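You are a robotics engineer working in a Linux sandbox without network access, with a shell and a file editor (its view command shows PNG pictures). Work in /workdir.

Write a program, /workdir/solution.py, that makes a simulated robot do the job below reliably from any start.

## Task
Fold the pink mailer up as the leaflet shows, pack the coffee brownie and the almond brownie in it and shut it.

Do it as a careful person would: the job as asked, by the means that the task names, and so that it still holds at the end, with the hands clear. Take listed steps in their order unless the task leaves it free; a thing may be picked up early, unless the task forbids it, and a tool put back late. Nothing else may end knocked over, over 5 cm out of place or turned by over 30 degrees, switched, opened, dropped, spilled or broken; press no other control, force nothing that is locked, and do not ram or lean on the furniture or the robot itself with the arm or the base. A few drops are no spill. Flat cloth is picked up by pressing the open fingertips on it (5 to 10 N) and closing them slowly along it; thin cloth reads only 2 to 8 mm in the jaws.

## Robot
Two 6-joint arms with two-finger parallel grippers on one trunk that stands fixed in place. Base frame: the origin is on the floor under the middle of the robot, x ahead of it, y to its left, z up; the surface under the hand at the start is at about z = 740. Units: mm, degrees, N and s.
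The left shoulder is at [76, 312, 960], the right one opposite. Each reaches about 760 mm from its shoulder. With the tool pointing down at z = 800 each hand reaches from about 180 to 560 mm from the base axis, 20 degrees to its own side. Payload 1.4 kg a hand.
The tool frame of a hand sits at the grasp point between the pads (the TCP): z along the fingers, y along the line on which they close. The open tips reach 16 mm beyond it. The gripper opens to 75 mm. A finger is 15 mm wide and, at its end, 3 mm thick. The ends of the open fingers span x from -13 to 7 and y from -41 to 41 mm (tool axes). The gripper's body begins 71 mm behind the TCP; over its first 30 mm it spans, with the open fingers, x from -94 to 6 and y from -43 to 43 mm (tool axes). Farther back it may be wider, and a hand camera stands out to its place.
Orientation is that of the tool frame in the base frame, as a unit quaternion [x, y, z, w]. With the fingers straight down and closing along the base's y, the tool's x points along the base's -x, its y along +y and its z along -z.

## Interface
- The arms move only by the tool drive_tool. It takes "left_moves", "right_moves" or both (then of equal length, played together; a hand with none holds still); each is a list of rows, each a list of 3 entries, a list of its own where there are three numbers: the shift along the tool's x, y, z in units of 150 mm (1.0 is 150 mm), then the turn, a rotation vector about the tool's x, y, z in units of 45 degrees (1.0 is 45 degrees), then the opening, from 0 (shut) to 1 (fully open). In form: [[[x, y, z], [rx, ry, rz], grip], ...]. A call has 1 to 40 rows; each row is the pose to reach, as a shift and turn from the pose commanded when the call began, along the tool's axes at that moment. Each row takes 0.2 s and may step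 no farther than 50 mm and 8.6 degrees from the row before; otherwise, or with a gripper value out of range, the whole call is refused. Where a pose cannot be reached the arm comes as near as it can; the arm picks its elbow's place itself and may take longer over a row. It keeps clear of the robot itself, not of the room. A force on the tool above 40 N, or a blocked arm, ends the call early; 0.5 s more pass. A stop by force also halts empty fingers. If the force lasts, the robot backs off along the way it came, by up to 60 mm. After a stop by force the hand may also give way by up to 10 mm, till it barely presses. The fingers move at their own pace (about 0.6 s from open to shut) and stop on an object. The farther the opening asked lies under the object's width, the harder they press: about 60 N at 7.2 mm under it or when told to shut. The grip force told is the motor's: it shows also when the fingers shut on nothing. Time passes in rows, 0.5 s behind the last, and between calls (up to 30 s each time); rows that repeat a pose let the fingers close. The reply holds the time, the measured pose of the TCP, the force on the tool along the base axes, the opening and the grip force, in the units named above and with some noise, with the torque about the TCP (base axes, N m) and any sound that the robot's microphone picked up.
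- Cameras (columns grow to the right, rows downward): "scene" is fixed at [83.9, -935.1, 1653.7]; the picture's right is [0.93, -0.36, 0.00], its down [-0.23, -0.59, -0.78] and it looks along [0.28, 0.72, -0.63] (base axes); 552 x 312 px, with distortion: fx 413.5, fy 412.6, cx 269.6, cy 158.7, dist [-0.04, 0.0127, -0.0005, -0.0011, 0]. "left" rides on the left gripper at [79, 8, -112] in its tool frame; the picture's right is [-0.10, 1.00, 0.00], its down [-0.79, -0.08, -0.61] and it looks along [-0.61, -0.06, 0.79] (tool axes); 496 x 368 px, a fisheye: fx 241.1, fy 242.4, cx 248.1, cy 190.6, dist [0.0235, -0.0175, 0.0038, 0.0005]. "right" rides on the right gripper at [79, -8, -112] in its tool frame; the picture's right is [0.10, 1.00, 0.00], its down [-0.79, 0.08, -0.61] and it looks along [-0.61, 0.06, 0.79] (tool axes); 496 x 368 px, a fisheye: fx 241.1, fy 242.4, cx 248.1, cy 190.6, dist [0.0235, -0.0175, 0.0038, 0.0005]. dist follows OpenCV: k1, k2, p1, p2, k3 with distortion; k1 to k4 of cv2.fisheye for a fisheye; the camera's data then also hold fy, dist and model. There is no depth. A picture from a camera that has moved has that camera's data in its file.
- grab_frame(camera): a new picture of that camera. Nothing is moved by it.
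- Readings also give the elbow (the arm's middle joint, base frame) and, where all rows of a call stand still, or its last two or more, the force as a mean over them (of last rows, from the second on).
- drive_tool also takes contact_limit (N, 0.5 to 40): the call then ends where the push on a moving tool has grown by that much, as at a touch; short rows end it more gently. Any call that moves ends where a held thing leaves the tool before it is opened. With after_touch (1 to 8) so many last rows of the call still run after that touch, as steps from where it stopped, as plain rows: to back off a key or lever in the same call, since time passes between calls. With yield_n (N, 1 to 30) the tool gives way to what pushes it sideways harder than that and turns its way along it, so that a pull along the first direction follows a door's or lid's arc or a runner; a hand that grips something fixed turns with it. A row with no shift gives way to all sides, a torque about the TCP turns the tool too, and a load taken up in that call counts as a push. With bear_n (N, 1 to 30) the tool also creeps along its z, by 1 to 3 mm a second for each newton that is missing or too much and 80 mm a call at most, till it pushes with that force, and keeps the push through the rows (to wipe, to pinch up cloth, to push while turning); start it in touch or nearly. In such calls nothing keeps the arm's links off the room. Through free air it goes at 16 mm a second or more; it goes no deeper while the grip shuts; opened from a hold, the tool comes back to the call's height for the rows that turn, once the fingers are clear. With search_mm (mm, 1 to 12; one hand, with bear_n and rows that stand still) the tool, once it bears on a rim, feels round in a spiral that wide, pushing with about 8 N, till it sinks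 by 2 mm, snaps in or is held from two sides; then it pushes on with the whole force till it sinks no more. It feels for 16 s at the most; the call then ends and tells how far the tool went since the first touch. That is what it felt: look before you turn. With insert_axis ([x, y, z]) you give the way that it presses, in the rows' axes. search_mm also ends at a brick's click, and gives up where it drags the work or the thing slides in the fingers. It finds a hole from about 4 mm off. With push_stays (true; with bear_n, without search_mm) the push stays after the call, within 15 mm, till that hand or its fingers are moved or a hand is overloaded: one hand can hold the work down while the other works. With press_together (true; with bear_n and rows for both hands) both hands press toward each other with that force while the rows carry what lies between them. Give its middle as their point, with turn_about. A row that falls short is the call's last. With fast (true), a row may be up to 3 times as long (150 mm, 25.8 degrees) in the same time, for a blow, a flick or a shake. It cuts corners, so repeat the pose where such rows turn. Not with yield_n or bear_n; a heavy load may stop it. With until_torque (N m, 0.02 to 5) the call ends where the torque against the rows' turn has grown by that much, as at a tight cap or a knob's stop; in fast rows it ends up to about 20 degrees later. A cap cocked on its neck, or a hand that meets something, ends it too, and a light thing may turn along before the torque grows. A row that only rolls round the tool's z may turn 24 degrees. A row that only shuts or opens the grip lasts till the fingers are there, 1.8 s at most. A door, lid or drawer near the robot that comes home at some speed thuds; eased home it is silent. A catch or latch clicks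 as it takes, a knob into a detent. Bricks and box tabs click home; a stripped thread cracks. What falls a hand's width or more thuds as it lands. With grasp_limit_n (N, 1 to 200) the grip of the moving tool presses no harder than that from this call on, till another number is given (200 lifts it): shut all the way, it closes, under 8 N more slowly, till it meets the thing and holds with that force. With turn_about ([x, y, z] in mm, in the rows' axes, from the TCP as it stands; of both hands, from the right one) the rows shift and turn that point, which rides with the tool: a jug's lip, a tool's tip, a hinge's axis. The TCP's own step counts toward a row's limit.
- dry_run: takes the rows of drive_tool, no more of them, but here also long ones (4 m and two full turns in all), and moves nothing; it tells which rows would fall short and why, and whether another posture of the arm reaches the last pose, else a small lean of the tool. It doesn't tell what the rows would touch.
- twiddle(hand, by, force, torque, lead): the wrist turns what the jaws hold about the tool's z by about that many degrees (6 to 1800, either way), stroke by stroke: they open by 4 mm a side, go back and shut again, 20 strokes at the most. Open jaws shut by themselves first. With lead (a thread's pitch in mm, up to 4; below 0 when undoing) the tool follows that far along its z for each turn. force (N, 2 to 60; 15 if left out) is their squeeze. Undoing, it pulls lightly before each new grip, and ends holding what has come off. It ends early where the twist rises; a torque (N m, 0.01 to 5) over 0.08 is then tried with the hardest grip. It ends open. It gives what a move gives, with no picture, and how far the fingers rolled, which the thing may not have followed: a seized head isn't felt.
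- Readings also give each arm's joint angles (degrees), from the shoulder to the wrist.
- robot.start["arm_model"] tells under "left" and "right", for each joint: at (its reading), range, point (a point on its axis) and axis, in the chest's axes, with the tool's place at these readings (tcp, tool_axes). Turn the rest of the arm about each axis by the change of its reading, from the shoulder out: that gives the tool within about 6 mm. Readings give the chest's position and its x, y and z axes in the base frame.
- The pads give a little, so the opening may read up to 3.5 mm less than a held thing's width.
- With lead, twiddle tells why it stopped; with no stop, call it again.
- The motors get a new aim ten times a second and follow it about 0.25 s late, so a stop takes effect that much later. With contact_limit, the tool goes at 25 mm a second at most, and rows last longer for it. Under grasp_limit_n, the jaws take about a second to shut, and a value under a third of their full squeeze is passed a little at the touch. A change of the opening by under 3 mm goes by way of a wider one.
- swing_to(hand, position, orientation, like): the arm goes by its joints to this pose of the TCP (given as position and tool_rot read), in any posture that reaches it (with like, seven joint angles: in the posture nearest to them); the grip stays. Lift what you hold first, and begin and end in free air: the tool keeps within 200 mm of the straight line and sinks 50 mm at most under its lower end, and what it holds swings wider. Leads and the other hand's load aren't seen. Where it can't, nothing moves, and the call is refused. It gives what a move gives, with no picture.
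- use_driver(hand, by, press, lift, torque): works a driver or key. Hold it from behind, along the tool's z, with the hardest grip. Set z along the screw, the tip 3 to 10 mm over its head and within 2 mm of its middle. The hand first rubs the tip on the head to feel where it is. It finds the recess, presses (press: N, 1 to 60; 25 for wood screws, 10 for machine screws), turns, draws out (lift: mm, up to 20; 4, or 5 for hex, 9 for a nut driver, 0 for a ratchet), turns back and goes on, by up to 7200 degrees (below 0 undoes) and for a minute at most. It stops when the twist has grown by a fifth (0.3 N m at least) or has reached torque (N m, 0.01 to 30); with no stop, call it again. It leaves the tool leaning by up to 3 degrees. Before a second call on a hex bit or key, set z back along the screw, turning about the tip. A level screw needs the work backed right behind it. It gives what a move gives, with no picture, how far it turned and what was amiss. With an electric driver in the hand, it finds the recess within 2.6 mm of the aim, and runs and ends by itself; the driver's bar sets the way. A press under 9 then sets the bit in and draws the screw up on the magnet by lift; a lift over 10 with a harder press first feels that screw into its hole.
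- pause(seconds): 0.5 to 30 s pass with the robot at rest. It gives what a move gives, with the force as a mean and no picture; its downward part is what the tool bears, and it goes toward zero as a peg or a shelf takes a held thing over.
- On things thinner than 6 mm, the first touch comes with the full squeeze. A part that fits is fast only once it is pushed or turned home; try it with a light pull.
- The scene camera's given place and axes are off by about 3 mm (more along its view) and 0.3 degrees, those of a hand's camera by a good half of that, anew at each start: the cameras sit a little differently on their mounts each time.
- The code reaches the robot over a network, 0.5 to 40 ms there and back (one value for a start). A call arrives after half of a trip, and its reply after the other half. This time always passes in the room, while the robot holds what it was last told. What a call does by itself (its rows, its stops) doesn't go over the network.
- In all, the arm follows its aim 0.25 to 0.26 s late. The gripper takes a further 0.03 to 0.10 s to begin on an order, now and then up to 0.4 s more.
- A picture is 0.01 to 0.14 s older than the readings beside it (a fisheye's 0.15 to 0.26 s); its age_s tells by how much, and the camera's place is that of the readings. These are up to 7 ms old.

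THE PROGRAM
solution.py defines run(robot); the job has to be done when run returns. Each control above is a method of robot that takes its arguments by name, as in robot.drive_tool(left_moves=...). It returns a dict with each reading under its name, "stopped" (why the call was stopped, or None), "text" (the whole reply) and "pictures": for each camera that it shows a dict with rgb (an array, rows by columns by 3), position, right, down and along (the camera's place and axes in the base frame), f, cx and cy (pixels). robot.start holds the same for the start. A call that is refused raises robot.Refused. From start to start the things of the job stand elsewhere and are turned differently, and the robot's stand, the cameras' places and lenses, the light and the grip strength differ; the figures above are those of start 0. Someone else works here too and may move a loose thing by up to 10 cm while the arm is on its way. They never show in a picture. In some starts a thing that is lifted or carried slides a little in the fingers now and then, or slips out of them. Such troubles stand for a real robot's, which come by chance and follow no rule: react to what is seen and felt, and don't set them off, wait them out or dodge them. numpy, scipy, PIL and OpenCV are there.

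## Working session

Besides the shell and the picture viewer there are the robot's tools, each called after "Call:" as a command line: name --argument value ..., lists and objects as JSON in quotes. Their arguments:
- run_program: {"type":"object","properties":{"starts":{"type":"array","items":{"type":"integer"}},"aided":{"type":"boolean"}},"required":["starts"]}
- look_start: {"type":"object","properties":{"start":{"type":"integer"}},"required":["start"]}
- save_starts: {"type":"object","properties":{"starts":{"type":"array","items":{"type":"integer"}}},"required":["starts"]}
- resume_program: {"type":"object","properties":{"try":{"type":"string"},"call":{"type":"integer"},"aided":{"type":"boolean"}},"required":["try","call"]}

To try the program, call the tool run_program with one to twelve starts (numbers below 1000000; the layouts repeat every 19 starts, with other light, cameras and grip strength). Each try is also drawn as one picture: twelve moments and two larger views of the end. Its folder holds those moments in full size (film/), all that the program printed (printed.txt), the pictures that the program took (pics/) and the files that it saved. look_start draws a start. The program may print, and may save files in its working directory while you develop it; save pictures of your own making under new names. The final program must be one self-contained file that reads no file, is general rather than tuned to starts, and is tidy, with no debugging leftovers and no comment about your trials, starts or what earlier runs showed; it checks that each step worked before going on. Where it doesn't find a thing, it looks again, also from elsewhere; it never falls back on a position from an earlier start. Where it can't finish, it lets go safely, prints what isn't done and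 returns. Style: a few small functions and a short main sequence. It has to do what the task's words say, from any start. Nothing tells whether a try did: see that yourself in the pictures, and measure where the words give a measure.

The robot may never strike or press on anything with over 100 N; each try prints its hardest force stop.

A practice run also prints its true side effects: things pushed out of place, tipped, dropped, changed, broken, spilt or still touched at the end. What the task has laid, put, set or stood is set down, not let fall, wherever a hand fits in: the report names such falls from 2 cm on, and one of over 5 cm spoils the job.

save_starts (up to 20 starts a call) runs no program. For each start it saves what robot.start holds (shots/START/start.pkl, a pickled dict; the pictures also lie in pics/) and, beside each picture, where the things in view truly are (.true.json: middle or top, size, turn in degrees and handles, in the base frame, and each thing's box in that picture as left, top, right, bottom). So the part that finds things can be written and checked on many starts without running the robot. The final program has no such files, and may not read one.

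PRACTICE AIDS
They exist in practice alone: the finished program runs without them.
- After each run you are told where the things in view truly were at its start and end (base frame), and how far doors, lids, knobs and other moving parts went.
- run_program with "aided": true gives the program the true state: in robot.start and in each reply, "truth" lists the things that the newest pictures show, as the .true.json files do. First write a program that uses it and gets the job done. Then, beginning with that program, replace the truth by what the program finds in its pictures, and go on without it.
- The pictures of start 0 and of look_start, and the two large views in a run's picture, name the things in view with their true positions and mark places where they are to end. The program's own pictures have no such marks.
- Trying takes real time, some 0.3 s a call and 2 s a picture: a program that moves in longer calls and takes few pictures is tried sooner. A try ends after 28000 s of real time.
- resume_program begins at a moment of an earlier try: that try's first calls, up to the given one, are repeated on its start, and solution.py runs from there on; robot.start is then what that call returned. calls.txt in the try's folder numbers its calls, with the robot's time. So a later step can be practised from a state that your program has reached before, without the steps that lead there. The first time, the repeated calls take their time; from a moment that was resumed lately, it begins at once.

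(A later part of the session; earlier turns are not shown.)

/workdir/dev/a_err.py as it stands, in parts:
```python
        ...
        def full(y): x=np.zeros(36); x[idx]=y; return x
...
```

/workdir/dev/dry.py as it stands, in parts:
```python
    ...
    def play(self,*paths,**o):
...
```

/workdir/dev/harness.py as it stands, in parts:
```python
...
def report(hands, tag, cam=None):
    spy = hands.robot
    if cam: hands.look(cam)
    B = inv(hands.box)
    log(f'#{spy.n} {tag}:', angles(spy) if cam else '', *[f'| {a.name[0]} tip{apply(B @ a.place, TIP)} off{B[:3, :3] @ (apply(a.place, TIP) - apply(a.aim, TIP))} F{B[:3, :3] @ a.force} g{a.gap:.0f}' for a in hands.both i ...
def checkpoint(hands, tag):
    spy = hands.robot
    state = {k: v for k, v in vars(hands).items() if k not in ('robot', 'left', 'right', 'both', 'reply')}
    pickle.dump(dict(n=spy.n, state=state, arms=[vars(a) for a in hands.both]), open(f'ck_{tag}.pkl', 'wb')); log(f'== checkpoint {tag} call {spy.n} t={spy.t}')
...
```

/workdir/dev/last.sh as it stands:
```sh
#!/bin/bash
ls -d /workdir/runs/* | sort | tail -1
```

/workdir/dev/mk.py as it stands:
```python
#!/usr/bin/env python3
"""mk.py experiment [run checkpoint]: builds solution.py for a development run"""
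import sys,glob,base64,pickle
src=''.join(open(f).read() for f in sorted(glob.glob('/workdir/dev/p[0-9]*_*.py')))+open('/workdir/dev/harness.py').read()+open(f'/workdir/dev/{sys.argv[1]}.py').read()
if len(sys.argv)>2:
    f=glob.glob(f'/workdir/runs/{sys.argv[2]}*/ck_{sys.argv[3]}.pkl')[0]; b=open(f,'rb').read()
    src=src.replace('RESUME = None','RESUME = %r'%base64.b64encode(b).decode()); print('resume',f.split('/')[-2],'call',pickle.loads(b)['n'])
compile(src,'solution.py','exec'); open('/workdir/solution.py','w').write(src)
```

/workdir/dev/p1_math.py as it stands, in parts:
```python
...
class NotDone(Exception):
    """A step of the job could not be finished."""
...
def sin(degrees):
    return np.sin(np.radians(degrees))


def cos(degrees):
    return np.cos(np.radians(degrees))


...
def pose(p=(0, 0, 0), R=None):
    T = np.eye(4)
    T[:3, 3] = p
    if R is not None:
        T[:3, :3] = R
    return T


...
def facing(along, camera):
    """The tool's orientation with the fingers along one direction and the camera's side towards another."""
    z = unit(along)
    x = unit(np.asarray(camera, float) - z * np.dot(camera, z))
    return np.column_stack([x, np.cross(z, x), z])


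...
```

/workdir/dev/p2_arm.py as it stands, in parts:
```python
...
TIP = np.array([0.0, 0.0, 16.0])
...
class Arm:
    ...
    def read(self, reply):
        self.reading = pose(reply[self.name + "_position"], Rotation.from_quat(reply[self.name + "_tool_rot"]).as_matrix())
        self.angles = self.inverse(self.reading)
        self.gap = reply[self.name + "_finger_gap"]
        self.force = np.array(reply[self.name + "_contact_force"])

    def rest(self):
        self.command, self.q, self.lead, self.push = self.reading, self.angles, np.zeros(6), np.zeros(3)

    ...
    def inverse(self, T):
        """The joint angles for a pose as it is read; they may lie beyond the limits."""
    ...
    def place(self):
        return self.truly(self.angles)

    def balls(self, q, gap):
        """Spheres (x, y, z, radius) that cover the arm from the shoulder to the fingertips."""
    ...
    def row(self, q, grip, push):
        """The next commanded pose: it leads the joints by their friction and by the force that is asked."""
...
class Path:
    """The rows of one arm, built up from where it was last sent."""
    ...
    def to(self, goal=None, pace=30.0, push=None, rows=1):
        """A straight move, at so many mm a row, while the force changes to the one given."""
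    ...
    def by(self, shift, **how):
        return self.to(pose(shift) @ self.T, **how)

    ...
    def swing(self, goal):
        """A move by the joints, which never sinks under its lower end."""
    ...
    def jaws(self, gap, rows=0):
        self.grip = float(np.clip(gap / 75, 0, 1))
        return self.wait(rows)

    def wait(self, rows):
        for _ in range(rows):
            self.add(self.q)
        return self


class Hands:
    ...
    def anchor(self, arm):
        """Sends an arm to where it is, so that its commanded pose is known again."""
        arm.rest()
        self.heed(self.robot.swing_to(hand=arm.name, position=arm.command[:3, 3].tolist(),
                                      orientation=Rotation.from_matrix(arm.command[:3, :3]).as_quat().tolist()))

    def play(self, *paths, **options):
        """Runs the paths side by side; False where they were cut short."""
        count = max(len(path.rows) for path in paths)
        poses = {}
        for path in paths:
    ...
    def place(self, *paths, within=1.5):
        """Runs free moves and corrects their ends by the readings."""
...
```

```bash
cd /workdir; cat dev/e1.py dev/e3.py dev/dry.py dev/util.py dev/mont.py; ls runs; ls start0 start0/pics
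```

```text
def at(hands, p, along=-Z, camera=-Y):
    """tool pose with the fingertips at p in the box frame"""
    R = facing(along, camera); return hands.box @ pose(np.asarray(p, float) - R @ TIP, R)
def park(arm): return pose([250, -430 * arm.side, 930], facing(-Z, -X))
def experiment(hands):
    L, R = hands.both; hands.box = true_box(hands.robot)
    hands.place(Path(L).jaws(0).swing(park(L)), Path(R).jaws(0).swing(park(R)), within=9)
    for arm in hands.both:
        s = arm.side
        for p, along, cam in [((s*60,0,150),(0,0,-1),(0,-1,0)), ((s*150,20,110),(-s*.5,0,-1),(s,-.5,0)), ((s*40,-60,110),(0,.6,-1),(0,-1,0)), ((-s*30,60,100),(-s*.3,.2,-1),(-s*.3,-1,0)),((s*90,110,110),(-s*.1,.1,-1),(s,.2,0)), ((s*120,-30,100),(s*.2,-.1,-1),(s*.5,-1,0))]:
            T = at(hands, p, along, cam)
            if arm.room(T) < 0: log('skip', p, arm.joints_for(T)); continue
            n = hands.robot.n; hands.place(Path(arm).swing(T).wait(2)); before = arm.place; short = arm.q - arm.angles
            ok = sight(hands, arm, hands.box); log(arm.name, ok, 'calls', hands.robot.n - n - 1, 'short', short, 'change', apart(before, arm.place))
        log(arm.error); log(arm.drag)
        hands.place(Path(arm).swing(park(arm)), within=9)
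    checkpoint(hands, 'cal')
    # side views of the right gripper
    hands.place(Path(R).swing(at(hands, (30, 0, 60), -Z, (0, -1, 0))), Path(L).swing(at(hands, (-130, 0, 60), (1, 0, -.8), (0, 0, 1))) if L.room(at(hands, (-130, 0, 60), (1, 0, -.8), (0, 0, 1))) > 0 else Path(L).swing(at(hands, (-130, 0, 60), -Z, (-1, 0, 0))))
    report(hands, 'side', 'left')
    hands.place(Path(R).swing(at(hands, (30, 0, 60), -Z, (1, 0, 0)))); report(hands, 'side', 'left')
    hands.place(Path(R).swing(at(hands, (30, 0, 60), -Z, (0, -1, 0))), Path(L).swing(park(L)))
    # stiffness
    hands.place(Path(R).to(at(hands, (30, 0, 8))))
    for F in [(0,0,0), (0,0,-5), (0,0,-10), (0,0,-15), (0,0,-20), (0,0,-15), (0,0,-10), (0,0,-5), (0,0,0)]:
        hands.play(Path(R).to(at(hands, (30, 0, 1.5)), push=F, pace=4).wait(3)); report(hands, f'press {F}')
        log('     ', R.inverse(R.command) - R.angles, hands.reply['right_moment'])
    hands.place(Path(R).by(Z * 80))
def at(hands, p, along=-Z, camera=-Y, tip=TIP):
    R = facing(along, camera); return hands.box @ pose(np.asarray(p, float) - R @ tip, R)
def experiment(hands):
    L, R = hands.both; B = hands.box[:3, :3]
    hold = lambda z: at(hands, (-25, 30, z), (.45, 0, -1), (-1, 0, 0))
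    hands.place(Path(L).jaws(45).swing(hold(100)).to(hold(10)))
    hands.play(Path(L).to(hold(1.5), push=-Z * 20, pace=4))
    gap = 40
    for name, edge, inward, cam, tilt, F, down in [('front wall', (30, -124.5, 0), Y, X, 8, 8, 1), ('right front ear', (153, -85, 0), -X, -Y, 15, 5, 1), ('right back ear', (153, 85, 0), -X, -Y, 45, 5, 1), ('right inner wall', (230.4, 0, 0), -X, -Y, 50, 8, 8)]:
        def lift(out, z):
            along = inward * sin(tilt) - Z * cos(tilt); s = -np.sign(facing(along, cam)[:, 1] @ inward)
            return at(hands, edge - inward * out + Z * z, along, cam, np.array([-3, s * gap / 2, 16]))
        p = Path(R).jaws(gap)
        if name == 'front wall': p.swing(at(hands, (130, -130, 90), -Z, X))
        else: p.by(-B @ last * 15).by(Z * 70).swing(lift(10, 70))
        last = inward
        hands.place(p.to(lift(10, 40)).to(lift(10, 6)))
        hands.play(Path(R).to(lift(10, -1), push=-Z * down, pace=4).wait(1).to(lift(0, -1), pace=3).to(push=B @ inward * F - Z * down, rows=3).wait(2)); report(hands, f'{name} pushed {tilt} {F}', 'right')
        hands.play(Path(R).to(push=B @ inward * F).by(Z * 3, pace=1).wait(1)); report(hands, f'up3', 'right')
        hands.play(Path(R).by(Z * 7, pace=1.5).wait(1)); report(hands, f'up10', 'right')
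        hands.play(Path(R).by(Z * 10 + B @ inward * 3, pace=2).wait(1)); report(hands, f'up20', 'right')
        hands.play(Path(R).to(push=[0, 0, 0]))
    report(hands, 'end', 'scene')
#!/usr/bin/env python3
"""Runs the built solution.py on an ideal arm (no physics, no pictures); reports limits and clearances per call."""
import sys,os; sys.path.insert(0,'/workdir/dev')
from util import *
def make(G,st):
    class Fake:
        start=st
        class Refused(Exception): pass
    H=G['Hands']
    def play(self,*paths,**o):
        n=max(len(p.rows) for p in paths); worst=dict(arms=999,table=999,trunk=999,limit=99); at={}
        for p in paths: p.wait(n-len(p.rows))
        for i in range(n):
            for p in paths:
                p.arm.row(*p.rows[i]); p.arm.angles=p.arm.q; p.arm.gap=p.arm.grip*75; p.arm.reading=p.arm.forward(p.arm.q)
            B=[a.balls(a.q,a.grip*75) for a in self.both]; A=np.vstack([b[7:] for b in B])
            v=dict(arms=G['clearance'](*B),table=(A[:,2]-A[:,3]-740)[A[:,3]>3].min(),
                   trunk=(np.linalg.norm(np.maximum(0,abs(A[:,:3]-[10,0,820])-[150,445,35]),axis=1)-A[:,3]).min(),
                   limit=min(min((p.arm.q-G['LOW']).min(),(G['HIGH']-p.arm.q).min(),p.arm.q[2]-21) for p in paths))
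            for k in v:
                if v[k]<worst[k]: worst[k]=v[k]; at[k]=i
        self.robot.t+=n*.2+.5
        bad={k:(round(float(worst[k])),at[k]) for k,l in dict(arms=15,table=2,trunk=15,limit=.01).items() if worst[k]<l}
        if bad:
            f=sys._getframe(1)
            while f.f_code.co_name in('place','play','<lambda>'): f=f.f_back
            print('  !',f.f_code.co_name,SRC[f.f_lineno-1].strip()[:70],bad,'of',n,*[p.arm.q.round() for p in paths if 'limit' in bad])
        if G.get('SNAP'): G['SNAP'](self)
        return True
    H.play=play; H.place=lambda self,*p,**k: play(self,*p); H.look=lambda self,n: None
    G['log']=lambda *a: None; G['report']=lambda *a,**k: None; G['checkpoint']=lambda *a: None; G['sight']=lambda *a: True
    Fake.pause=lambda s,**k: dict(text='')
    return Fake()
SRC=open('/workdir/solution.py').read().split('\n')
if __name__=='__main__':
    G={}; exec(compile('\n'.join(SRC),'solution.py','exec'),G); s=int(sys.argv[1]); st=start(s); st['truth']=list(truth(s).values())
    G['DRY']=True; hands=G['begin'](make(G,st)); G['experiment'](hands); print('dry ok, time',round(hands.robot.t))
import sys,json,pickle,glob,os
sys.path.insert(0,'/workdir/dev')
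import numpy as np, cv2
np.set_printoptions(precision=1,suppress=True,linewidth=200)
def load(*names):
    g={}
    exec('\n'.join(open(f'/workdir/dev/{n}.py').read() for n in names),g)
    return g
def picture(path):
    d=json.load(open(path[:-4]+'.json')); d['rgb']=cv2.imread(path)[:,:,::-1].copy(); return d
def truth(s):
    T={}
    for c in ['scene','right','left']:
        for t in json.load(open(f'/workdir/shots/{s}/pics/000_{c}.true.json'))['things']: T[t['name']]=t
    return T
def start(s): return pickle.load(open(f'/workdir/shots/{s}/start.pkl','rb'))
from mont import mont
#!/usr/bin/env python3
"""mont.py out scale cols files..."""
import sys,cv2,numpy as np,os
def mont(files,scale=1,cols=2,out='/workdir/v/m.png',crop=None):
    ims=[]
    for f in files:
        im=cv2.imread(f) if isinstance(f,str) else f
        if crop: im=im[crop[1]:crop[3],crop[0]:crop[2]]
        im=cv2.resize(im,None,fx=scale,fy=scale,interpolation=cv2.INTER_CUBIC if scale>1 else cv2.INTER_AREA)
        if isinstance(f,str): cv2.putText(im,os.path.basename(f)[:-4],(3,14),0,0.5,(0,255,255),1)
        ims.append(im)
    h=max(i.shape[0] for i in ims); w=max(i.shape[1] for i in ims)
    rows=(len(ims)+cols-1)//cols
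    M=np.zeros((rows*h,cols*w,3),np.uint8)
    for k,i in enumerate(ims): M[k//cols*h:k//cols*h+i.shape[0],k%cols*w:k%cols*w+i.shape[1]]=i
    cv2.imwrite(out,M)
if __name__=='__main__':
    mont(sys.argv[3:],float(sys.argv[1]),int(sys.argv[2]))
002_start17
003_start17
003_start4
003_start6
004_start17
004_start4
005_start17
006_start17
007_start17
008_start17
start0:
pics

start0/pics:
000_left.json
000_left.png
000_right.json
000_right.png
000_scene.json
000_scene.png
```

View /workdir/start0/pics/000_scene.png

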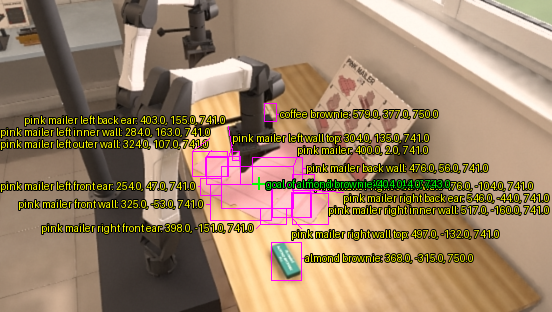

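```bash
cd /workdir; cat runs/006_start17/log.txt | head -50; cat runs/008_start17/log.txt | head -60; cat shots/17/pics/000_scene.true.json | head -c 5000; ls v
```

```text
[  7.   30.9 122.4  14.9  26.2 108.3] 6.711640710024369
#52 side:  box[384.0, -31.0, 741.0] -90.0 tilt 0 | l tip[-111.7    1.5  151.3] off[0.3 0.2 1.2] F[-1.6  4.4 -2.9] g0 | r tip[19.8  2.1 31.1] off[0.1 1.9 0.4] F[ 1.2 -5.3  1.1] g0
#57 side:  box[384.0, -31.0, 741.0] -90.0 tilt 0 | l tip[-111.6    1.1  151.4] off[ 0.4 -0.3  1.3] F[-2.2  4.1 -2.6] g0 | r tip[21.5  3.8 31.5] off[-1.2  2.1  2. ] F[-1.5  4.  -2. ] g0
[ 56.   27.2 129.1  17.3 101.7 -35.2]
#61 down:  box[384.0, -31.0, 741.0] -90.0 tilt 0 | l tip[-68.6  34.7   1.2] off[-3.7 -0.4 -0.3] F[-1.4 -0.4 14.7] g0 | r tip[  58.1 -116.6    4.7] off[ 0.1 -0.9  0.4] F[ 0.2 -1.8  5. ] g40
== checkpoint down call 61 t=102.6
#63 pushed:  box[384.0, -32.0, 741.0] -89.0 tilt 0 | l tip[-68.6  34.8   1.1] off[-3.7 -0.3 -0.4] F[-1.3  0.6 15.8] g0 | r tip[  56.7 -104.8    4.9] off[-1.4  0.1  0.5] F[ 1.7 -4.4  3. ] g40
#65 arc 8: F=1 box[385.0, -32.0, 741.0] -89.0 tilt 0 | l tip[-68.4  35.    1.1] off[-3.5 -0.1 -0.4] F[-1.4 -0.6 15.7] g0 | r tip[ 48.7 -87.   20.2] off[-9.4 17.5  7.5] F[-1.  -0.5 -2.2] g40
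#67 arc 20: F=1 box[385.0, -32.0, 741.0] -89.0 tilt 0 | l tip[-68.4  35.    1.1] off[-3.5 -0.1 -0.4] F[-2.   0.4 14.9] g0 | r tip[ 46.7 -83.   31.8] off[-11.2  18.3   6.1] F[-0.7 -0.6 -3.3] g40
#69 arc 40: F=1 box[385.0, -32.0, 741.0] -89.0 tilt 0 | l tip[-68.4  35.    1.1] off[-3.5 -0.1 -0.4] F[-1.2 -0.2 14.9] g0 | r tip[ 53.6 -80.2  47.5] off[-4.3 10.2  2.9] F[-0.2 -0.9 -2.8] g40
#71 arc 60: F=1 box[385.0, -32.0, 741.0] -89.0 tilt 0 | l tip[-68.4  35.    1.1] off[-3.5 -0.1 -0.4] F[-0.9  0.  15.6] g0 | r tip[ 53.5 -63.1  61.7] off[-4.5 10.5  2.9] F[ 0.1 -0.1 -2.8] g40
#73 upright: F=1 box[385.0, -32.0, 741.0] -89.0 tilt 0 | l tip[-68.4  35.    1.1] off[-3.5 -0.1 -0.4] F[-1.2  0.  15.4] g0 | r tip[ 54.7 -41.9  49.8] off[-3.1  1.6 -0.7] F[ 3.7 -4.2  1. ] g40
== checkpoint up call 74 t=114.0
#76 released: F=1 box[385.0, -32.0, 741.0] -89.0 tilt 0 | l tip[-68.4  35.    1.1] off[-3.4 -0.1 -0.4] F[-1.3 -0.2 14.7] g0 | r tip[ 59.5 -72.8  96.4] off[0.1 1.9 1.6] F[ 1.1  0.8 -2.5] g75
#78 later: F=1 box[385.0, -32.0, 741.0] -89.0 tilt 0 | l tip[-68.4  35.    1.1] off[-3.4 -0.1 -0.4] F[-1.3 -0.2 14.7] g0 | r tip[ 59.5 -72.8  96.4] off[0.1 1.9 1.6] F[ 1.1  0.8 -2.5] g75
wall 61 sim 122.3
  #56 t=99.5 ['right hand out of reach, approached as far as the arm can: row 10 (row 10: the arm would meet the other arm; short by 13.0 mm and 3.0 degrees)']
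#57 front wall pushed 8 8:  box[384.0, -31.0, 741.0] -90.0 tilt 0 | l tip[-30.5  26.8   1.7] off[-5.4 -3.   0.2] F[-1.4 -3.2 24.9] g45 | r tip[  31.4 -104.1    2.9] off[0.2 1.9 0.8] F[ 5.  -8.4  3.2] g40
  #58 t=100.5 ['right hand out of reach, approached as far as the arm can: row 2 (row 2: the arm would meet the other arm; short by 10.0 mm and 1.0 degrees)']
#59 up3:  box[384.0, -31.0, 741.0] -90.0 tilt 0 | l tip[-30.5  26.9   1.7] off[-5.4 -2.9  0.2] F[-1.1 -2.2 24.2] g45 | r tip[  31.5 -104.1    2.7] off[ 0.3  2.  -2.2] F[ 4.5 -8.   2.1] g40
  #60 t=101.7 ['right hand out of reach, approached as far as the arm can: row 3 (row 3: the arm would meet the other arm; short by 3.0 mm and 0.0 degrees)']
#61 up10:  box[384.0, -31.0, 741.0] -90.0 tilt 0 | l tip[-30.5  26.9   1.7] off[-5.4 -2.9  0.2] F[-1.  -3.1 24.3] g45 | r tip[  31.5 -104.1    2.7] off[ 0.4  1.9 -9.2] F[ 4.5 -7.9  2.1] g40
  #62 t=102.7 ['right hand out of reach, approached as far as the arm can: row 2 (row 2: the arm would meet the other arm; short by 3.0 mm and 0.0 degrees)']
#63 up20:  box[384.0, -31.0, 741.0] -90.0 tilt 0 | l tip[-30.5  27.    1.7] off[-5.4 -2.8  0.2] F[-0.5 -2.1 24.3] g45 | r tip[  31.6 -104.     2.7] off[  0.5  -1.1 -19.2] F[ 4.4 -7.9  2. ] g40
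#70 right front ear pushed 15 5:  box[384.0, -32.0, 741.0] -90.0 tilt 0 | l tip[-30.4  27.4   1.9] off[-5.3 -2.4  0.4] F[-1.7 -2.6 24.2] g45 | r tip[ 153.  -115.4    2.6] off[ 19.6 -27.6  -1.8] F[12.2 -0.1 31.7] g41
#72 up3:  box[384.0, -32.0, 741.0] -90.0 tilt 0 | l tip[-30.4  27.3   2. ] off[-5.3 -2.5  0.5] F[-0.3 -2.6 24.3] g45 | r tip[ 152.9 -115.5    2.9] off[ 19.5 -27.5  -4.3] F[11.1  3.1 16.2] g41
#74 up10:  box[384.0, -32.0, 741.0] -90.0 tilt 0 | l tip[-30.4  27.3   2. ] off[-5.3 -2.5  0.5] F[-1.4 -1.9 25. ] g45 | r tip[ 150.3 -115.2    3.3] off[ 16.9 -27.3 -10.9] F[10.8  3.3  9.2] g41
#76 up20:  box[384.0, -31.0, 741.0] -90.0 tilt 0 | l tip[-30.4  27.5   2. ] off[-5.3 -2.4  0.5] F[-0.9 -2.7 25.1] g45 | r tip[ 130.6 -109.7    4.7] off[  0.3 -21.9 -19.5] F[ 5.   1.2 -1.1] g40
#83 right back ear pushed 45 5:  box[384.0, -31.0, 741.0] -90.0 tilt 0 | l tip[-30.3  27.6   2. ] off[-5.2 -2.2  0.5] F[-1.7 -2.9 25.2] g45 | r tip[149.3  70.5  14.6] off[ 10.3 -11.4   1.6] F[12.6 -0.9 14.1] g40
#85 up3:  box[384.0, -31.0, 741.0] -90.0 tilt 0 | l tip[-30.3  27.6   2.1] off[-5.2 -2.2  0.6] F[-1.  -2.8 25.5] g45 | r tip[137.8  75.1  15. ] off[-1.1 -6.9 -1. ] F[7.3 0.1 7.6] g40
#87 up10:  box[384.0, -31.0, 741.0] -90.0 tilt 0 | l tip[-30.3  27.6   2.1] off[-5.2 -2.2  0.6] F[-1.4 -2.3 24.9] g45 | r tip[137.5  75.   15.2] off[-1.3 -7.  -7.8] F[7.4 0.8 3.9] g40
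#89 up20:  box[384.0, -31.0, 741.0] -90.0 tilt 0 | l tip[-30.3  27.5   2.1] off[-5.2 -2.3  0.6] F[-1.9 -3.3 25.5] g45 | r tip[137.2  74.9  15.6] off[  1.3  -7.1 -17.4] F[8.4 6.  2.2] g40
  #91 STOPPED stopped in row 12 (right hand): the force on the tool passed its limit at 40 N (the readings are from after the stop); the commanded pose is now the measured one
  #91 t=140.3 ['stops so far: 1, the hardest at 40 N', 'stopped in row 12 (right hand): the force on the tool passed its limit at 40 N (the readings are from after the stop); the commanded pose is now the measured one']
  #92 STOPPED stopped in row 14 (right hand): the force on the tool passed its limit at 40 N (the readings are from after the stop); the commanded pose is now the measured one
  #92 t=143.6 ['stops so far: 2, the hardest at 40 N', 'stopped in row 14 (right hand): the force on the tool passed its limit at 40 N (the readings are from after the stop); the commanded pose is now the measured one']
#93 right inner wall pushed 50 8:  box[384.0, -31.0, 742.0] -90.0 tilt 0 | l tip[-26.4  28.4   5. ] off[-1.3 -1.4  3.5] F[-0.8 -0.7  1.9] g45 | r tip[220.4  -2.1  16.5] off[0. 0. 0.] F[-1.  -1.  -0.7] g40
  #94 t=145.6 ['stops so far: 2, the hardest at 40 N']
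#95 up3:  box[384.0, -31.0, 741.0] -90.0 tilt 0 | l tip[-26.7  28.5   5.1] off[-1.6 -1.3  3.6] F[-0.6  0.2  0.3] g45 | r tip[196.1  -5.   33.7] off[-24.3  -2.8  14.4] F[ 0.6  1.9 -2. ] g40
  #96 t=147.4 ['stops so far: 2, the hardest at 40 N']
#97 up10:  box[384.0, -31.0, 741.0] -90.0 tilt 0 | l tip[-26.7  28.5   5.1] off[-1.6 -1.3  3.6] F[ 0.4 -0.3  0.1] g45 | r tip[195.8  -5.2  41.2] off[-24.6  -3.1  14.9] F[ 0.6  1.8 -3.1] g40
  #98 t=149.4 ['stops so far: 2, the hardest at 40 N']
#99 up20:  box[384.0, -31.0, 741.0] -90.0 tilt 0 | l tip[-26.7  28.5   5.2] off[-1.6 -1.3  3.7] F[-0.5  0.8 -0.2] g45 | r tip[189.4  -5.9  52.3] off[-29.3  -3.9  16.1] F[ 2.9  5.1 -3.4] g40
  #100 t=150.6 ['stops so far: 2, the hardest at 40 N']
#101 end:  box[384.0, -31.0, 741.0] -90.0 tilt 0 | l tip[-26.7  28.5   5.2] off[-1.6 -1.3  3.7] F[ 0.   0.4 -0.1] g45 | r tip[206.9  -5.6  43.9] off[-11.9  -3.7   7.8] F[-0.2  2.  -1.9] g40
wall 118 sim 150.6
{"time_s": 0.0, "things": [{"name": "pink mailer", "centre": [384.0, -31.0, 741.0], "size": [196.0, 123.0, 3.0], "yaw": -90.0, "tilt": 0, "foot_top_z": [740.0, 743.0], "box": [261, 132, 334, 197]}, {"name": "coffee brownie", "centre": [540.0, 257.0, 750.0], "size": [105.0, 40.0, 20.0], "yaw": 69.0, "tilt": 0, "foot_top_z": [740.0, 760.0], "box": [171, 177, 211, 202]}, {"name": "pink mailer inside", "top": [388.0, -31.0, 743.0], "size": [152.0, 96.0], "yaw": -90.0}, {"name": "almond brownie", "centre": [364.0, -406.0, 750.0], "size": [105.0, 40.0, 20.0], "yaw": -140.0, "tilt": 0, "foot_top_z": [740.0, 760.0], "box": [361, 92, 393, 105]}, {"name": "pink mailer right front ear", "centre": [293.0, -154.0, 741.0], "handles": [[297.0, -176.0, 741.0]], "moves": "turns", "axis": [-1.0, -0.01, 0.0], "pivot": [291.0, -127.0, 741.0], "now": -0.0, "shut_open":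 [90.0, 0.0], "box": [334, 146, 356, 168]}, {"name": "pink mailer right outer wall", "centre": [385.0, -161.0, 741.0], "moves": "turns", "axis": [-1.0, -0.01, 0.0], "pivot": [384.0, -130.0, 741.0], "now": 0.0, "shut_open": [90.0, 0.0], "box": [305, 121, 347, 155]}, {"name": "pink mailer right wall top", "centre": [385.0, -196.0, 741.0], "moves": "turns", "axis": [-1.0, -0.01, 0.0], "pivot": [385.0, -193.0, 741.0], "now": 0.0, "shut_open": [90.0, 0.0], "box": [318, 121, 347, 143]}, {"name": "pink mailer right inner wall", "centre": [385.0, -231.0, 741.0], "handles": [[385.0, -254.0, 741.0]], "moves": "turns", "axis": [-1.0, -0.01, 0.0], "pivot": [385.0, -200.0, 741.0], "now": 0.0, "shut_open": [90.0, 0.0], "box": [319, 111, 358, 142]}, {"name": "pink mailer front wall", "centre": [291.0, -32.0, 741.0], "moves": "turns", "axis": [-0.01, 1.0, 0.0], "pivot": [322.0, -32.0, 741.0], "now": 0.0, "shut_open": [90.0, 0.0], "box": [292, 156, 350, 210]}, {"name": "pink mailer right back ear", "centre": [476.0, -153.0, 741.0], "handles": [[472.0, -175.0, 741.0]], "moves": "turns", "axis": [-1.0, -0.01, 0.0], "pivot": [478.0, -126.0, 741.0], "now": 0.0, "shut_open": [90.0, 0.0], "box": [290, 115, 314, 132]}, {"name": "pink mailer back wall", "centre": [477.0, -31.0, 741.0], "moves": "turns", "axis": [0.01, -1.0, 0.0], "pivot": [445.0, -31.0, 741.0], "now": -0.0, "shut_open": [90.0, 0.0], "box": [247, 122, 303, 170]}, {"name": "pink mailer left front ear", "centre": [291.0, 90.0, 741.0], "handles": [[295.0, 112.0, 741.0]], "moves": "turns", "axis": [1.0, 0.01, 0.0], "pivot": [289.0, 63.0, 741.0], "now": -0.0, "shut_open": [90.0, 0.0], "box": [280, 197, 307, 219]}, {"name": "pink mailer left outer wall", "centre": [383.0, 99.0, 741.0], "moves": "turns", "axis": [1.0, 0.01, 0.0], "pivot":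 [383.0, 67.0, 741.0], "now": 0.0, "shut_open": [90.0, 0.0], "box": [245, 171, 291, 211]}, {"name": "pink mailer right lid wing", "centre": [570.0, -141.0, 741.0], "handles": [[583.0, -163.0, 741.0]], "moves": "turns", "axis": [-1.0, -0.01, 0.0], "pivot": [567.0, -117.0, 741.0], "now": 0.0, "shut_open": [90.0, 0.0], "box": [263, 99, 289, 123]}, {"name": "pink mailer left inner wall", "centre": [382.0, 168.0, 741.0], "handles": [[382.0, 191.0, 741.0]], "moves": "turns", "axis": [1.0, 0.01, 0.0], "pivot": [383.0, 137.0, 741.0], "now": 0.0, "shut_open": [90.0, 0.0], "box": [230, 186, 273, 220]}, {"name": "pink mailer lid", "centre": [568.0, -30.0, 741.0], "moves": "turns", "axis": [0.01, -1.0, 0.0], "pivot": [508.0, -31.0, 741.0], "now": -0.0, "shut_open": [90.0, 0.0], "box": [223, 104, 288, 156]}]}0_left.png
0_right.png
0_scene.png
all_scene.png
leaf.png
m.png
m2.png
tex.png
views.pkl
```

```bash
cd /workdir; python3 - <<'E'
s=open('dev/p2_arm.py').read()
s=s.replace("""                    arm.rest()
                return False
        return True
""","""                    arm.rest()
                return False
            if "out of reach" in self.reply["text"]:
                for arm in poses:
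                    arm.command = None
                raise NotDone("an arm could not follow its path")
        return True
""")
open('dev/p2_arm.py','w').write(s)
s=open('dev/dry.py').read()
s=s.replace("p.arm.row(*p.rows[i]); ","p.arm.told=p.arm.inverse(p.arm.row(*p.rows[i])); ")
s=s.replace("v=dict(arms=G['clearance'](*B),","v=dict(arms=G['clearance'](*B),told=G['clearance'](*[a.balls(getattr(a,'told',a.q),a.grip*75) for a in self.both]),")
s=s.replace("worst=dict(arms=999,","worst=dict(arms=999,told=999,").replace("dict(arms=15,table","dict(arms=15,told=30,table")
open('dev/dry.py','w').write(s)
E
cat > dev/e4.py <<'E'
def at(hands, p, along=-Z, camera=-Y, tip=TIP):
    R = facing(along, camera); return hands.box @ pose(np.asarray(p, float) - R @ tip, R)
def experiment(hands):
    L, R = hands.both; B = hands.box[:3, :3]
    hold = lambda z: at(hands, (-40, -10, z), (.7, 0, -1), (-1, 0, 0), np.array([4, 0, 16]))
    hands.place(Path(L).jaws(60).swing(hold(100)).to(hold(10)))
    hands.play(Path(L).to(hold(1.5), push=-Z * 18, pace=4))
    gap = 40
    name, edge, inward, cam, tilt, F, down = 'front wall', (40, -124.5, 0), Y, X, 10, 8, 1
    def lift(out, z):
        along = inward * sin(tilt) - Z * cos(tilt); s = -np.sign(facing(along, cam)[:, 1] @ inward)
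        return at(hands, edge - inward * out + Z * z, along, cam, np.array([-3, s * gap / 2, 16]))
    p = Path(R).jaws(gap).swing(at(hands, (130, -130, 90), -Z, X))
    hands.place(p.to(lift(10, 40)).to(lift(10, 6)))
    checkpoint(hands, 'near')
    hands.play(Path(R).to(lift(10, -1), push=-Z * down, pace=4).wait(1).to(lift(0, -1), pace=3).to(push=B @ inward * F - Z * down, rows=3).wait(2)); report(hands, f'{name} pushed {tilt} {F}', 'right')
    hands.play(Path(R).to(push=B @ inward * F).by(Z * 3, pace=1).wait(1)); report(hands, f'up3', 'right')
    for i in range(4):
        hands.play(Path(R).by(Z * 4, pace=1).wait(1)); report(hands, f'up{7+4*i}', 'right')
    hands.play(Path(R).to(push=[0, 0, 0]))
    report(hands, 'end', 'scene')
E
python3 dev/mk.py e4 005 cal; python3 dev/dry.py 17; python3 dev/mk.py e3 005 cal >/dev/null; python3 dev/dry.py 17 | head -5;  python3 dev/mk.py e4 005 cal
```

```text
resume 005_start17 call 47
  ! experiment hands.place(p.to(lift(10, 40)).to(lift(10, 6))) {'arms': (13, 21), 'told': (-1, 21)} of 22
  ! experiment hands.play(Path(R).to(lift(10, -1), push=-Z * down, pace=4).wait(1).to {'arms': (6, 6), 'told': (-13, 6)} of 12
  ! experiment hands.play(Path(R).to(push=B @ inward * F).by(Z * 3, pace=1).wait(1)); {'arms': (6, 0), 'told': (-9, 0)} of 5
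  ! experiment hands.play(Path(R).by(Z * 4, pace=1).wait(1)); report(hands, f'up{7+4* {'arms': (7, 0), 'told': (-3, 0)} of 5
  ! experiment hands.play(Path(R).by(Z * 4, pace=1).wait(1)); report(hands, f'up{7+4* {'arms': (6, 3), 'told': (-1, 0)} of 5
  ! experiment hands.play(Path(R).by(Z * 4, pace=1).wait(1)); report(hands, f'up{7+4* {'arms': (6, 3), 'told': (1, 0)} of 5
  ! experiment hands.play(Path(R).by(Z * 4, pace=1).wait(1)); report(hands, f'up{7+4* {'arms': (6, 1), 'told': (3, 0)} of 5
  ! experiment hands.play(Path(R).to(push=[0, 0, 0])) {'arms': (6, 0), 'told': (4, 0)} of 3
dry ok, time 23
  ! experiment hands.place(p.to(lift(10, 40)).to(lift(10, 6))) {'told': (8, 19)} of 22
  ! experiment hands.play(Path(R).to(lift(10, -1), push=-Z * down, pace=4).wait(1).to {'told': (-13, 9)} of 12
  ! experiment hands.play(Path(R).to(push=B @ inward * F).by(Z * 3, pace=1).wait(1)); {'told': (-15, 0)} of 5
  ! experiment hands.play(Path(R).by(Z * 7, pace=1.5).wait(1)); report(hands, f'up10' {'told': (-15, 4)} of 6
  ! experiment hands.play(Path(R).by(Z * 10 + B @ inward * 3, pace=2).wait(1)); repor {'told': (-19, 5)} of 7
resume 005_start17 call 47
```

```bash
cd /workdir; cat > dev/draw.py <<'E'
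"""orthographic drawings of the sphere model and the card"""
import numpy as np, cv2
def draw(G, hands, angles={}, span=260, size=420, centre=(0,0,80), told=False):
    Bi=G['inv'](hands.box); ims=[]
    for ax in [((1,0,0),(0,1,0)),((1,0,0),(0,0,1)),((0,1,0),(0,0,1))]:
        ax=np.array(ax,float); dep=np.cross(ax[0],ax[1]); k=size/2/span
        im=np.full((size,size,3),255,np.uint8); P=lambda p:(((np.array(p)-centre)@ax.T)*[k,-k]+size/2)
        items=[]
        for a,c in zip(hands.both,[(220,120,40),(40,150,40)]):
            b=a.balls(a.told if told else a.q,a.grip*75); p=G['apply'](Bi,b[:,:3])
            items+=[(q@dep,q,r,c) for q,r in zip(p,b[:,3])]
        for d,q,r,c in sorted(items,key=lambda t:t[0]):
            cv2.circle(im,tuple((P(q)*4).astype(int)),int(r*k*4),c,1,cv2.LINE_AA,2)
        for n,(_,_,_,o) in G['PANELS'].items():
            p=G['apply'](G['folded'](n,angles),np.c_[o,np.zeros(len(o))]); cv2.polylines(im,[(P(p)*4).astype(np.int32)],True,(180,60,255),1,cv2.LINE_AA,2)
        ims.append(im)
    return np.hstack(ims)
E
python3 - <<'E'
s=open('/workdir/dev/dry.py').read()
s=s.replace("                if v[k]<worst[k]: worst[k]=v[k]; at[k]=i\n","""                if v[k]<worst[k]:
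                    worst[k]=v[k]; at[k]=i
                    if k=='told':
                        a,b=[a.balls(getattr(a,'told',a.q),a.grip*75) for a in self.both]; D=np.linalg.norm(a[:,None,:3]-b[None,:,:3],axis=2)-a[:,None,3]-b[None,:,3]
                        nm=lambda j:'upper' if j<7 else 'fore' if j<15 else 'wrist' if j<18 else 'motor' if j<20 else 'cam' if j<23 else 'body' if j<39 else 'finger'
                        at[k]=(i,'/'.join(map(nm,np.unravel_index(D.argmin(),D.shape))))
""").replace("told=30,","told=12,")
open('/workdir/dev/dry.py','w').write(s)
E
python3 dev/dry.py 17 | head -3
```

```text
  ! experiment hands.place(p.to(lift(10, 40)).to(lift(10, 6))) {'arms': (13, 21), 'told': (-1, (21, 'body/finger'))} of 22
  ! experiment hands.play(Path(R).to(lift(10, -1), push=-Z * down, pace=4).wait(1).to {'arms': (6, 6), 'told': (-13, (6, 'body/finger'))} of 12
  ! experiment hands.play(Path(R).to(push=B @ inward * F).by(Z * 3, pace=1).wait(1)); {'arms': (6, 0), 'told': (-9, (0, 'fore/wrist'))} of 5
```

```bash
cd /workdir; cat > dev/e4.py <<'E'
def at(hands, p, along=-Z, camera=-Y, tip=TIP):
    R = facing(along, camera); return hands.box @ pose(np.asarray(p, float) - R @ tip, R)
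def experiment(hands):
    L, R = hands.both; B = hands.box[:3, :3]
    hold = lambda z: at(hands, (-45, 10, z), (.7, 0, -1), (-1, 0, 0), np.array([4, 0, 16]))
    hands.place(Path(L).jaws(30).swing(hold(100)).to(hold(10)))
    hands.play(Path(L).to(hold(1.5), push=-Z * 22, pace=4))
    gap = 30
    name, edge, inward, cam, tilt, F, down = 'front wall', (55, -124.5, 0), Y, X, 10, 8, 1
    def lift(out, z):
        along = inward * sin(tilt) - Z * cos(tilt) - X * .25; s = -np.sign(facing(along, cam)[:, 1] @ inward)
        return at(hands, edge - inward * out + Z * z, along, cam, np.array([3, s * gap / 2, 16]))
    p = Path(R).jaws(gap).swing(at(hands, (130, -130, 90), -Z, X))
    hands.place(p.to(lift(10, 40)).to(lift(10, 6)))
    checkpoint(hands, 'near')
    hands.play(Path(R).to(lift(10, -1), push=-Z * down, pace=4).wait(1).to(lift(0, -1), pace=3).to(push=B @ inward * F - Z * down, rows=3).wait(2)); report(hands, f'{name} pushed {tilt} {F}', 'right')
    hands.play(Path(R).to(push=B @ inward * F).by(Z * 3, pace=1).wait(1)); report(hands, f'up3', 'right')
    for i in range(4):
        hands.play(Path(R).by(Z * 4, pace=1).wait(1)); report(hands, f'up{7+4*i}', 'right')
    hands.play(Path(R).to(push=[0, 0, 0]))
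    report(hands, 'end', 'scene')
E
python3 dev/mk.py e4 005 cal; python3 dev/dry.py 17
```

```text
resume 005_start17 call 47
dry ok, time 23
```

Call:
resume_program --try "005_start17" --call 47 --aided true

```text
start 17: the program ran to its end; ended at 108 s after 22 calls; force stops 1, the hardest at 40 N; side effects: post box is still touched; picture: runs/009_start17/film.png
truly, at the start (base frame, mm): pink mailer middle [384.0, -31.0, 741.0], turned -90.0 degrees; coffee brownie middle [540.0, 257.0, 750.0], turned 69.0 degrees; pink mailer inside top [388.0, -31.0, 743.0], turned -90.0 degrees; almond brownie middle [364.0, -406.0, 750.0], turned -140.0 degrees; pink mailer right front ear middle [293.0, -154.0, 741.0], turned to -0.0 degrees (shut 90.0, open 0.0); pink mailer right outer wall middle [385.0, -161.0, 741.0], turned to 0.0 degrees (shut 90.0, open 0.0); pink mailer right wall top middle [385.0, -196.0, 741.0], turned to 0.0 degrees (shut 90.0, open 0.0); pink mailer right inner wall middle [385.0, -231.0, 741.0], turned to 0.0 degrees (shut 90.0, open 0.0); pink mailer front wall middle [291.0, -32.0, 741.0], turned to 0.0 degrees (shut 90.0, open 0.0); pink mailer right back ear middle [476.0, -153.0, 741.0], turned to 0.0 degrees (shut 90.0, open 0.0); pink mailer back wall middle [477.0, -31.0, 741.0], turned to -0.0 degrees (shut 90.0, open 0.0); pink mailer left front ear middle [291.0, 90.0, 741.0], turned to -0.0 degrees (shut 90.0, open 0.0); pink mailer left outer wall middle [383.0, 99.0, 741.0], turned to 0.0 degrees (shut 90.0, open 0.0); pink mailer right lid wing middle [570.0, -141.0, 741.0], turned to 0.0 degrees (shut 90.0, open 0.0); pink mailer left inner wall middle [382.0, 168.0, 741.0], turned to 0.0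 degrees (shut 90.0, open 0.0); pink mailer lid middle [568.0, -30.0, 741.0], turned to -0.0 degrees (shut 90.0, open 0.0)
truly, at the end (base frame, mm): pink mailer middle [385.0, -32.0, 741.0], turned -89.0 degrees; coffee brownie middle [540.0, 257.0, 750.0], turned 69.0 degrees; pink mailer inside top [389.0, -32.0, 743.0], turned -89.0 degrees; almond brownie middle [364.0, -406.0, 750.0], turned -140.0 degrees; pink mailer front wall middle [293.0, -34.0, 742.0], turned to 0.0 degrees (shut 90.0, open 0.0); pink mailer left outer wall middle [383.0, 98.0, 742.0], turned to 0.0 degrees (shut 90.0, open 0.0); pink mailer right front ear middle [296.0, -156.0, 742.0], turned to -0.0 degrees (shut 90.0, open 0.0); pink mailer back wall middle [479.0, -30.0, 742.0], turned to 0.0 degrees (shut 90.0, open 0.0); pink mailer left wall top middle [382.0, 133.0, 742.0], turned to -0.0 degrees (shut 90.0, open 0.0); pink mailer left back ear middle [475.0, 92.0, 742.0], turned to 0.0 degrees (shut 90.0, open 0.0); pink mailer left front ear middle [291.0, 89.0, 742.0], turned to 0.0 degrees (shut 90.0, open 0.0); pink mailer right outer wall middle [388.0, -162.0, 742.0], turned to 0.1 degrees (shut 90.0, open 0.0); pink mailer left inner wall middle [381.0, 167.0, 742.0], turned to -0.0 degrees (shut 90.0, open 0.0); pink mailer right wall top middle [389.0, -197.0, 742.0], turned to -0.0 degrees (shut 90.0, open 0.0); pink mailer lid middle [570.0, -28.0, 742.0], turned to -0.0 degrees (shut 90.0, open 0.0); pink mailer left lid wing middle [569.0, 82.0, 742.0], turned to 0.0 degrees (shut 90.0, open 0.0)
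truly, parts that move: pink mailer right front ear turns from 90 (shut) to 0 (open) degrees: -0 at the start, -0 to -0 on the way, -0 at the end; pink mailer right outer wall turns from 90 (shut) to 0 (open) degrees: 0 at the start, 0 to 0.1 on the way, 0.1 at the end; pink mailer right wall top turns from 90 (shut) to 0 (open) degrees: 0 at the start, 0 to 0 on the way, -0 at the end; pink mailer right inner wall turns from 90 (shut) to 0 (open) degrees: 0 at the start, 0 to 0 on the way, -0 at the end; pink mailer front wall turns from 90 (shut) to 0 (open) degrees: 0 at the start, 0 to 0 on the way, 0 at the end; pink mailer right back ear turns from 90 (shut) to 0 (open) degrees: 0 at the start, 0 to 0 on the way, 0 at the end; pink mailer back wall turns from 90 (shut) to 0 (open) degrees: -0 at the start, -0 to -0 on the way, 0 at the end; pink mailer left front ear turns from 90 (shut) to 0 (open) degrees: -0 at the start, -0 to -0 on the way, 0 at the end
```

```bash
cd /workdir; cat $(dev/last.sh)/log.txt
```

```text
== checkpoint near call 55 t=96.6
  #56 STOPPED stopped in row 4 (right hand): the force on the tool passed its limit at 40 N (the readings are from after the stop); the commanded pose is now the measured one
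  #56 t=97.9 ['stops so far: 1, the hardest at 40 N', 'stopped in row 4 (right hand): the force on the tool passed its limit at 40 N (the readings are from after the stop); the commanded pose is now the measured one']
#57 front wall pushed 10 8:  box[384.0, -31.0, 741.0] -90.0 tilt 0 | l tip[-45.6   3.9   4.4] off[-3.9 -6.2  0.6] F[-1.6 -0.9  5.6] g30 | r tip[  54.7 -122.     3.3] off[0. 0. 0.] F[-1.  -0.2  3.3] g30
  #58 t=99.9 ['stops so far: 1, the hardest at 40 N']
#59 up3:  box[385.0, -32.0, 741.0] -89.0 tilt 0 | l tip[-45.2   4.4   4.8] off[-3.5 -5.7  1. ] F[-0.5 -1.6  2.2] g30 | r tip[ 36.5 -75.3  25.9] off[-18.1  46.6  19.7] F[-1.3 -1.  -4.1] g30
  #60 t=101.5 ['stops so far: 1, the hardest at 40 N']
#61 up7:  box[385.0, -32.0, 741.0] -89.0 tilt 0 | l tip[-45.2   4.4   4.8] off[-3.5 -5.7  1. ] F[-0.6 -1.1  2. ] g30 | r tip[ 33.6 -72.8  31.2] off[-20.9  49.1  20.9] F[-0.2 -0.5 -3.2] g30
  #62 t=103.1 ['stops so far: 1, the hardest at 40 N']
#63 up11:  box[385.0, -32.0, 741.0] -89.0 tilt 0 | l tip[-45.2   4.4   4.9] off[-3.5 -5.7  1.1] F[-0.7 -1.4  1.9] g30 | r tip[ 34.  -72.8  35.3] off[-20.4  49.1  21. ] F[-0.5 -0.2 -3.1] g30
  #64 t=104.7 ['stops so far: 1, the hardest at 40 N']
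#65 up15:  box[385.0, -32.0, 741.0] -89.0 tilt 0 | l tip[-45.2   4.4   4.9] off[-3.5 -5.7  1.1] F[-0.4 -0.5  1.5] g30 | r tip[ 34.3 -73.   38.8] off[-20.1  48.8  20.5] F[-1.2 -0.1 -2.9] g30
  #66 t=106.3 ['stops so far: 1, the hardest at 40 N']
#67 up19:  box[385.0, -32.0, 741.0] -89.0 tilt 0 | l tip[-45.2   4.4   4.9] off[-3.5 -5.7  1.1] F[ 0.3 -0.8  2. ] g30 | r tip[ 34.  -72.7  43. ] off[-20.3  49.   20.7] F[-0.  -0.9 -2.8] g30
  #68 t=107.5 ['stops so far: 1, the hardest at 40 N']
#69 end:  box[385.0, -32.0, 741.0] -89.0 tilt 0 | l tip[-45.2   4.4   4.9] off[-3.5 -5.7  1.1] F[-1.  -0.9  2.2] g30 | r tip[  47.  -109.9   29.8] off[-7.2 11.9  7.4] F[-1.5  2.6 -0.8] g30
wall 49 sim 107.5
```

```bash
cd /workdir; d=$(dev/last.sh); tail -24 $d/calls.txt | cut -c1-300; ls $d/film $d/pics
```

```text
46 76.2 s grab_frame
47 79.6 s drive_tool
48 84.5 s drive_tool
49 85.5 s drive_tool
50 86.4 s drive_tool
51 88.6 s drive_tool
52 93.8 s drive_tool
53 94.7 s drive_tool
54 95.7 s drive_tool
55 96.6 s drive_tool
56 97.9 s drive_tool
57 97.9 s grab_frame
58 99.9 s drive_tool
59 99.9 s grab_frame
60 101.5 s drive_tool
61 101.5 s grab_frame
62 103.1 s drive_tool
63 103.1 s grab_frame
64 104.7 s drive_tool
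65 104.7 s grab_frame
66 106.3 s drive_tool
67 106.3 s grab_frame
68 107.5 s drive_tool
69 107.5 s grab_frame
/workdir/runs/009_start17/film:
00_76s.png
01_85s.png
02_85s.png
03_94s.png
04_94s.png
05_100s.png
06_100s.png
07_106s.png
08_106s.png
09_108s.png
10_108s.png
11_108s.png

/workdir/runs/009_start17/pics:
072_right.json
072_right.png
075_right.json
075_right.png
077_right.json
077_right.png
079_right.json
079_right.png
081_right.json
081_right.png
084_right.json
084_right.png
086_scene.json
086_scene.png
```

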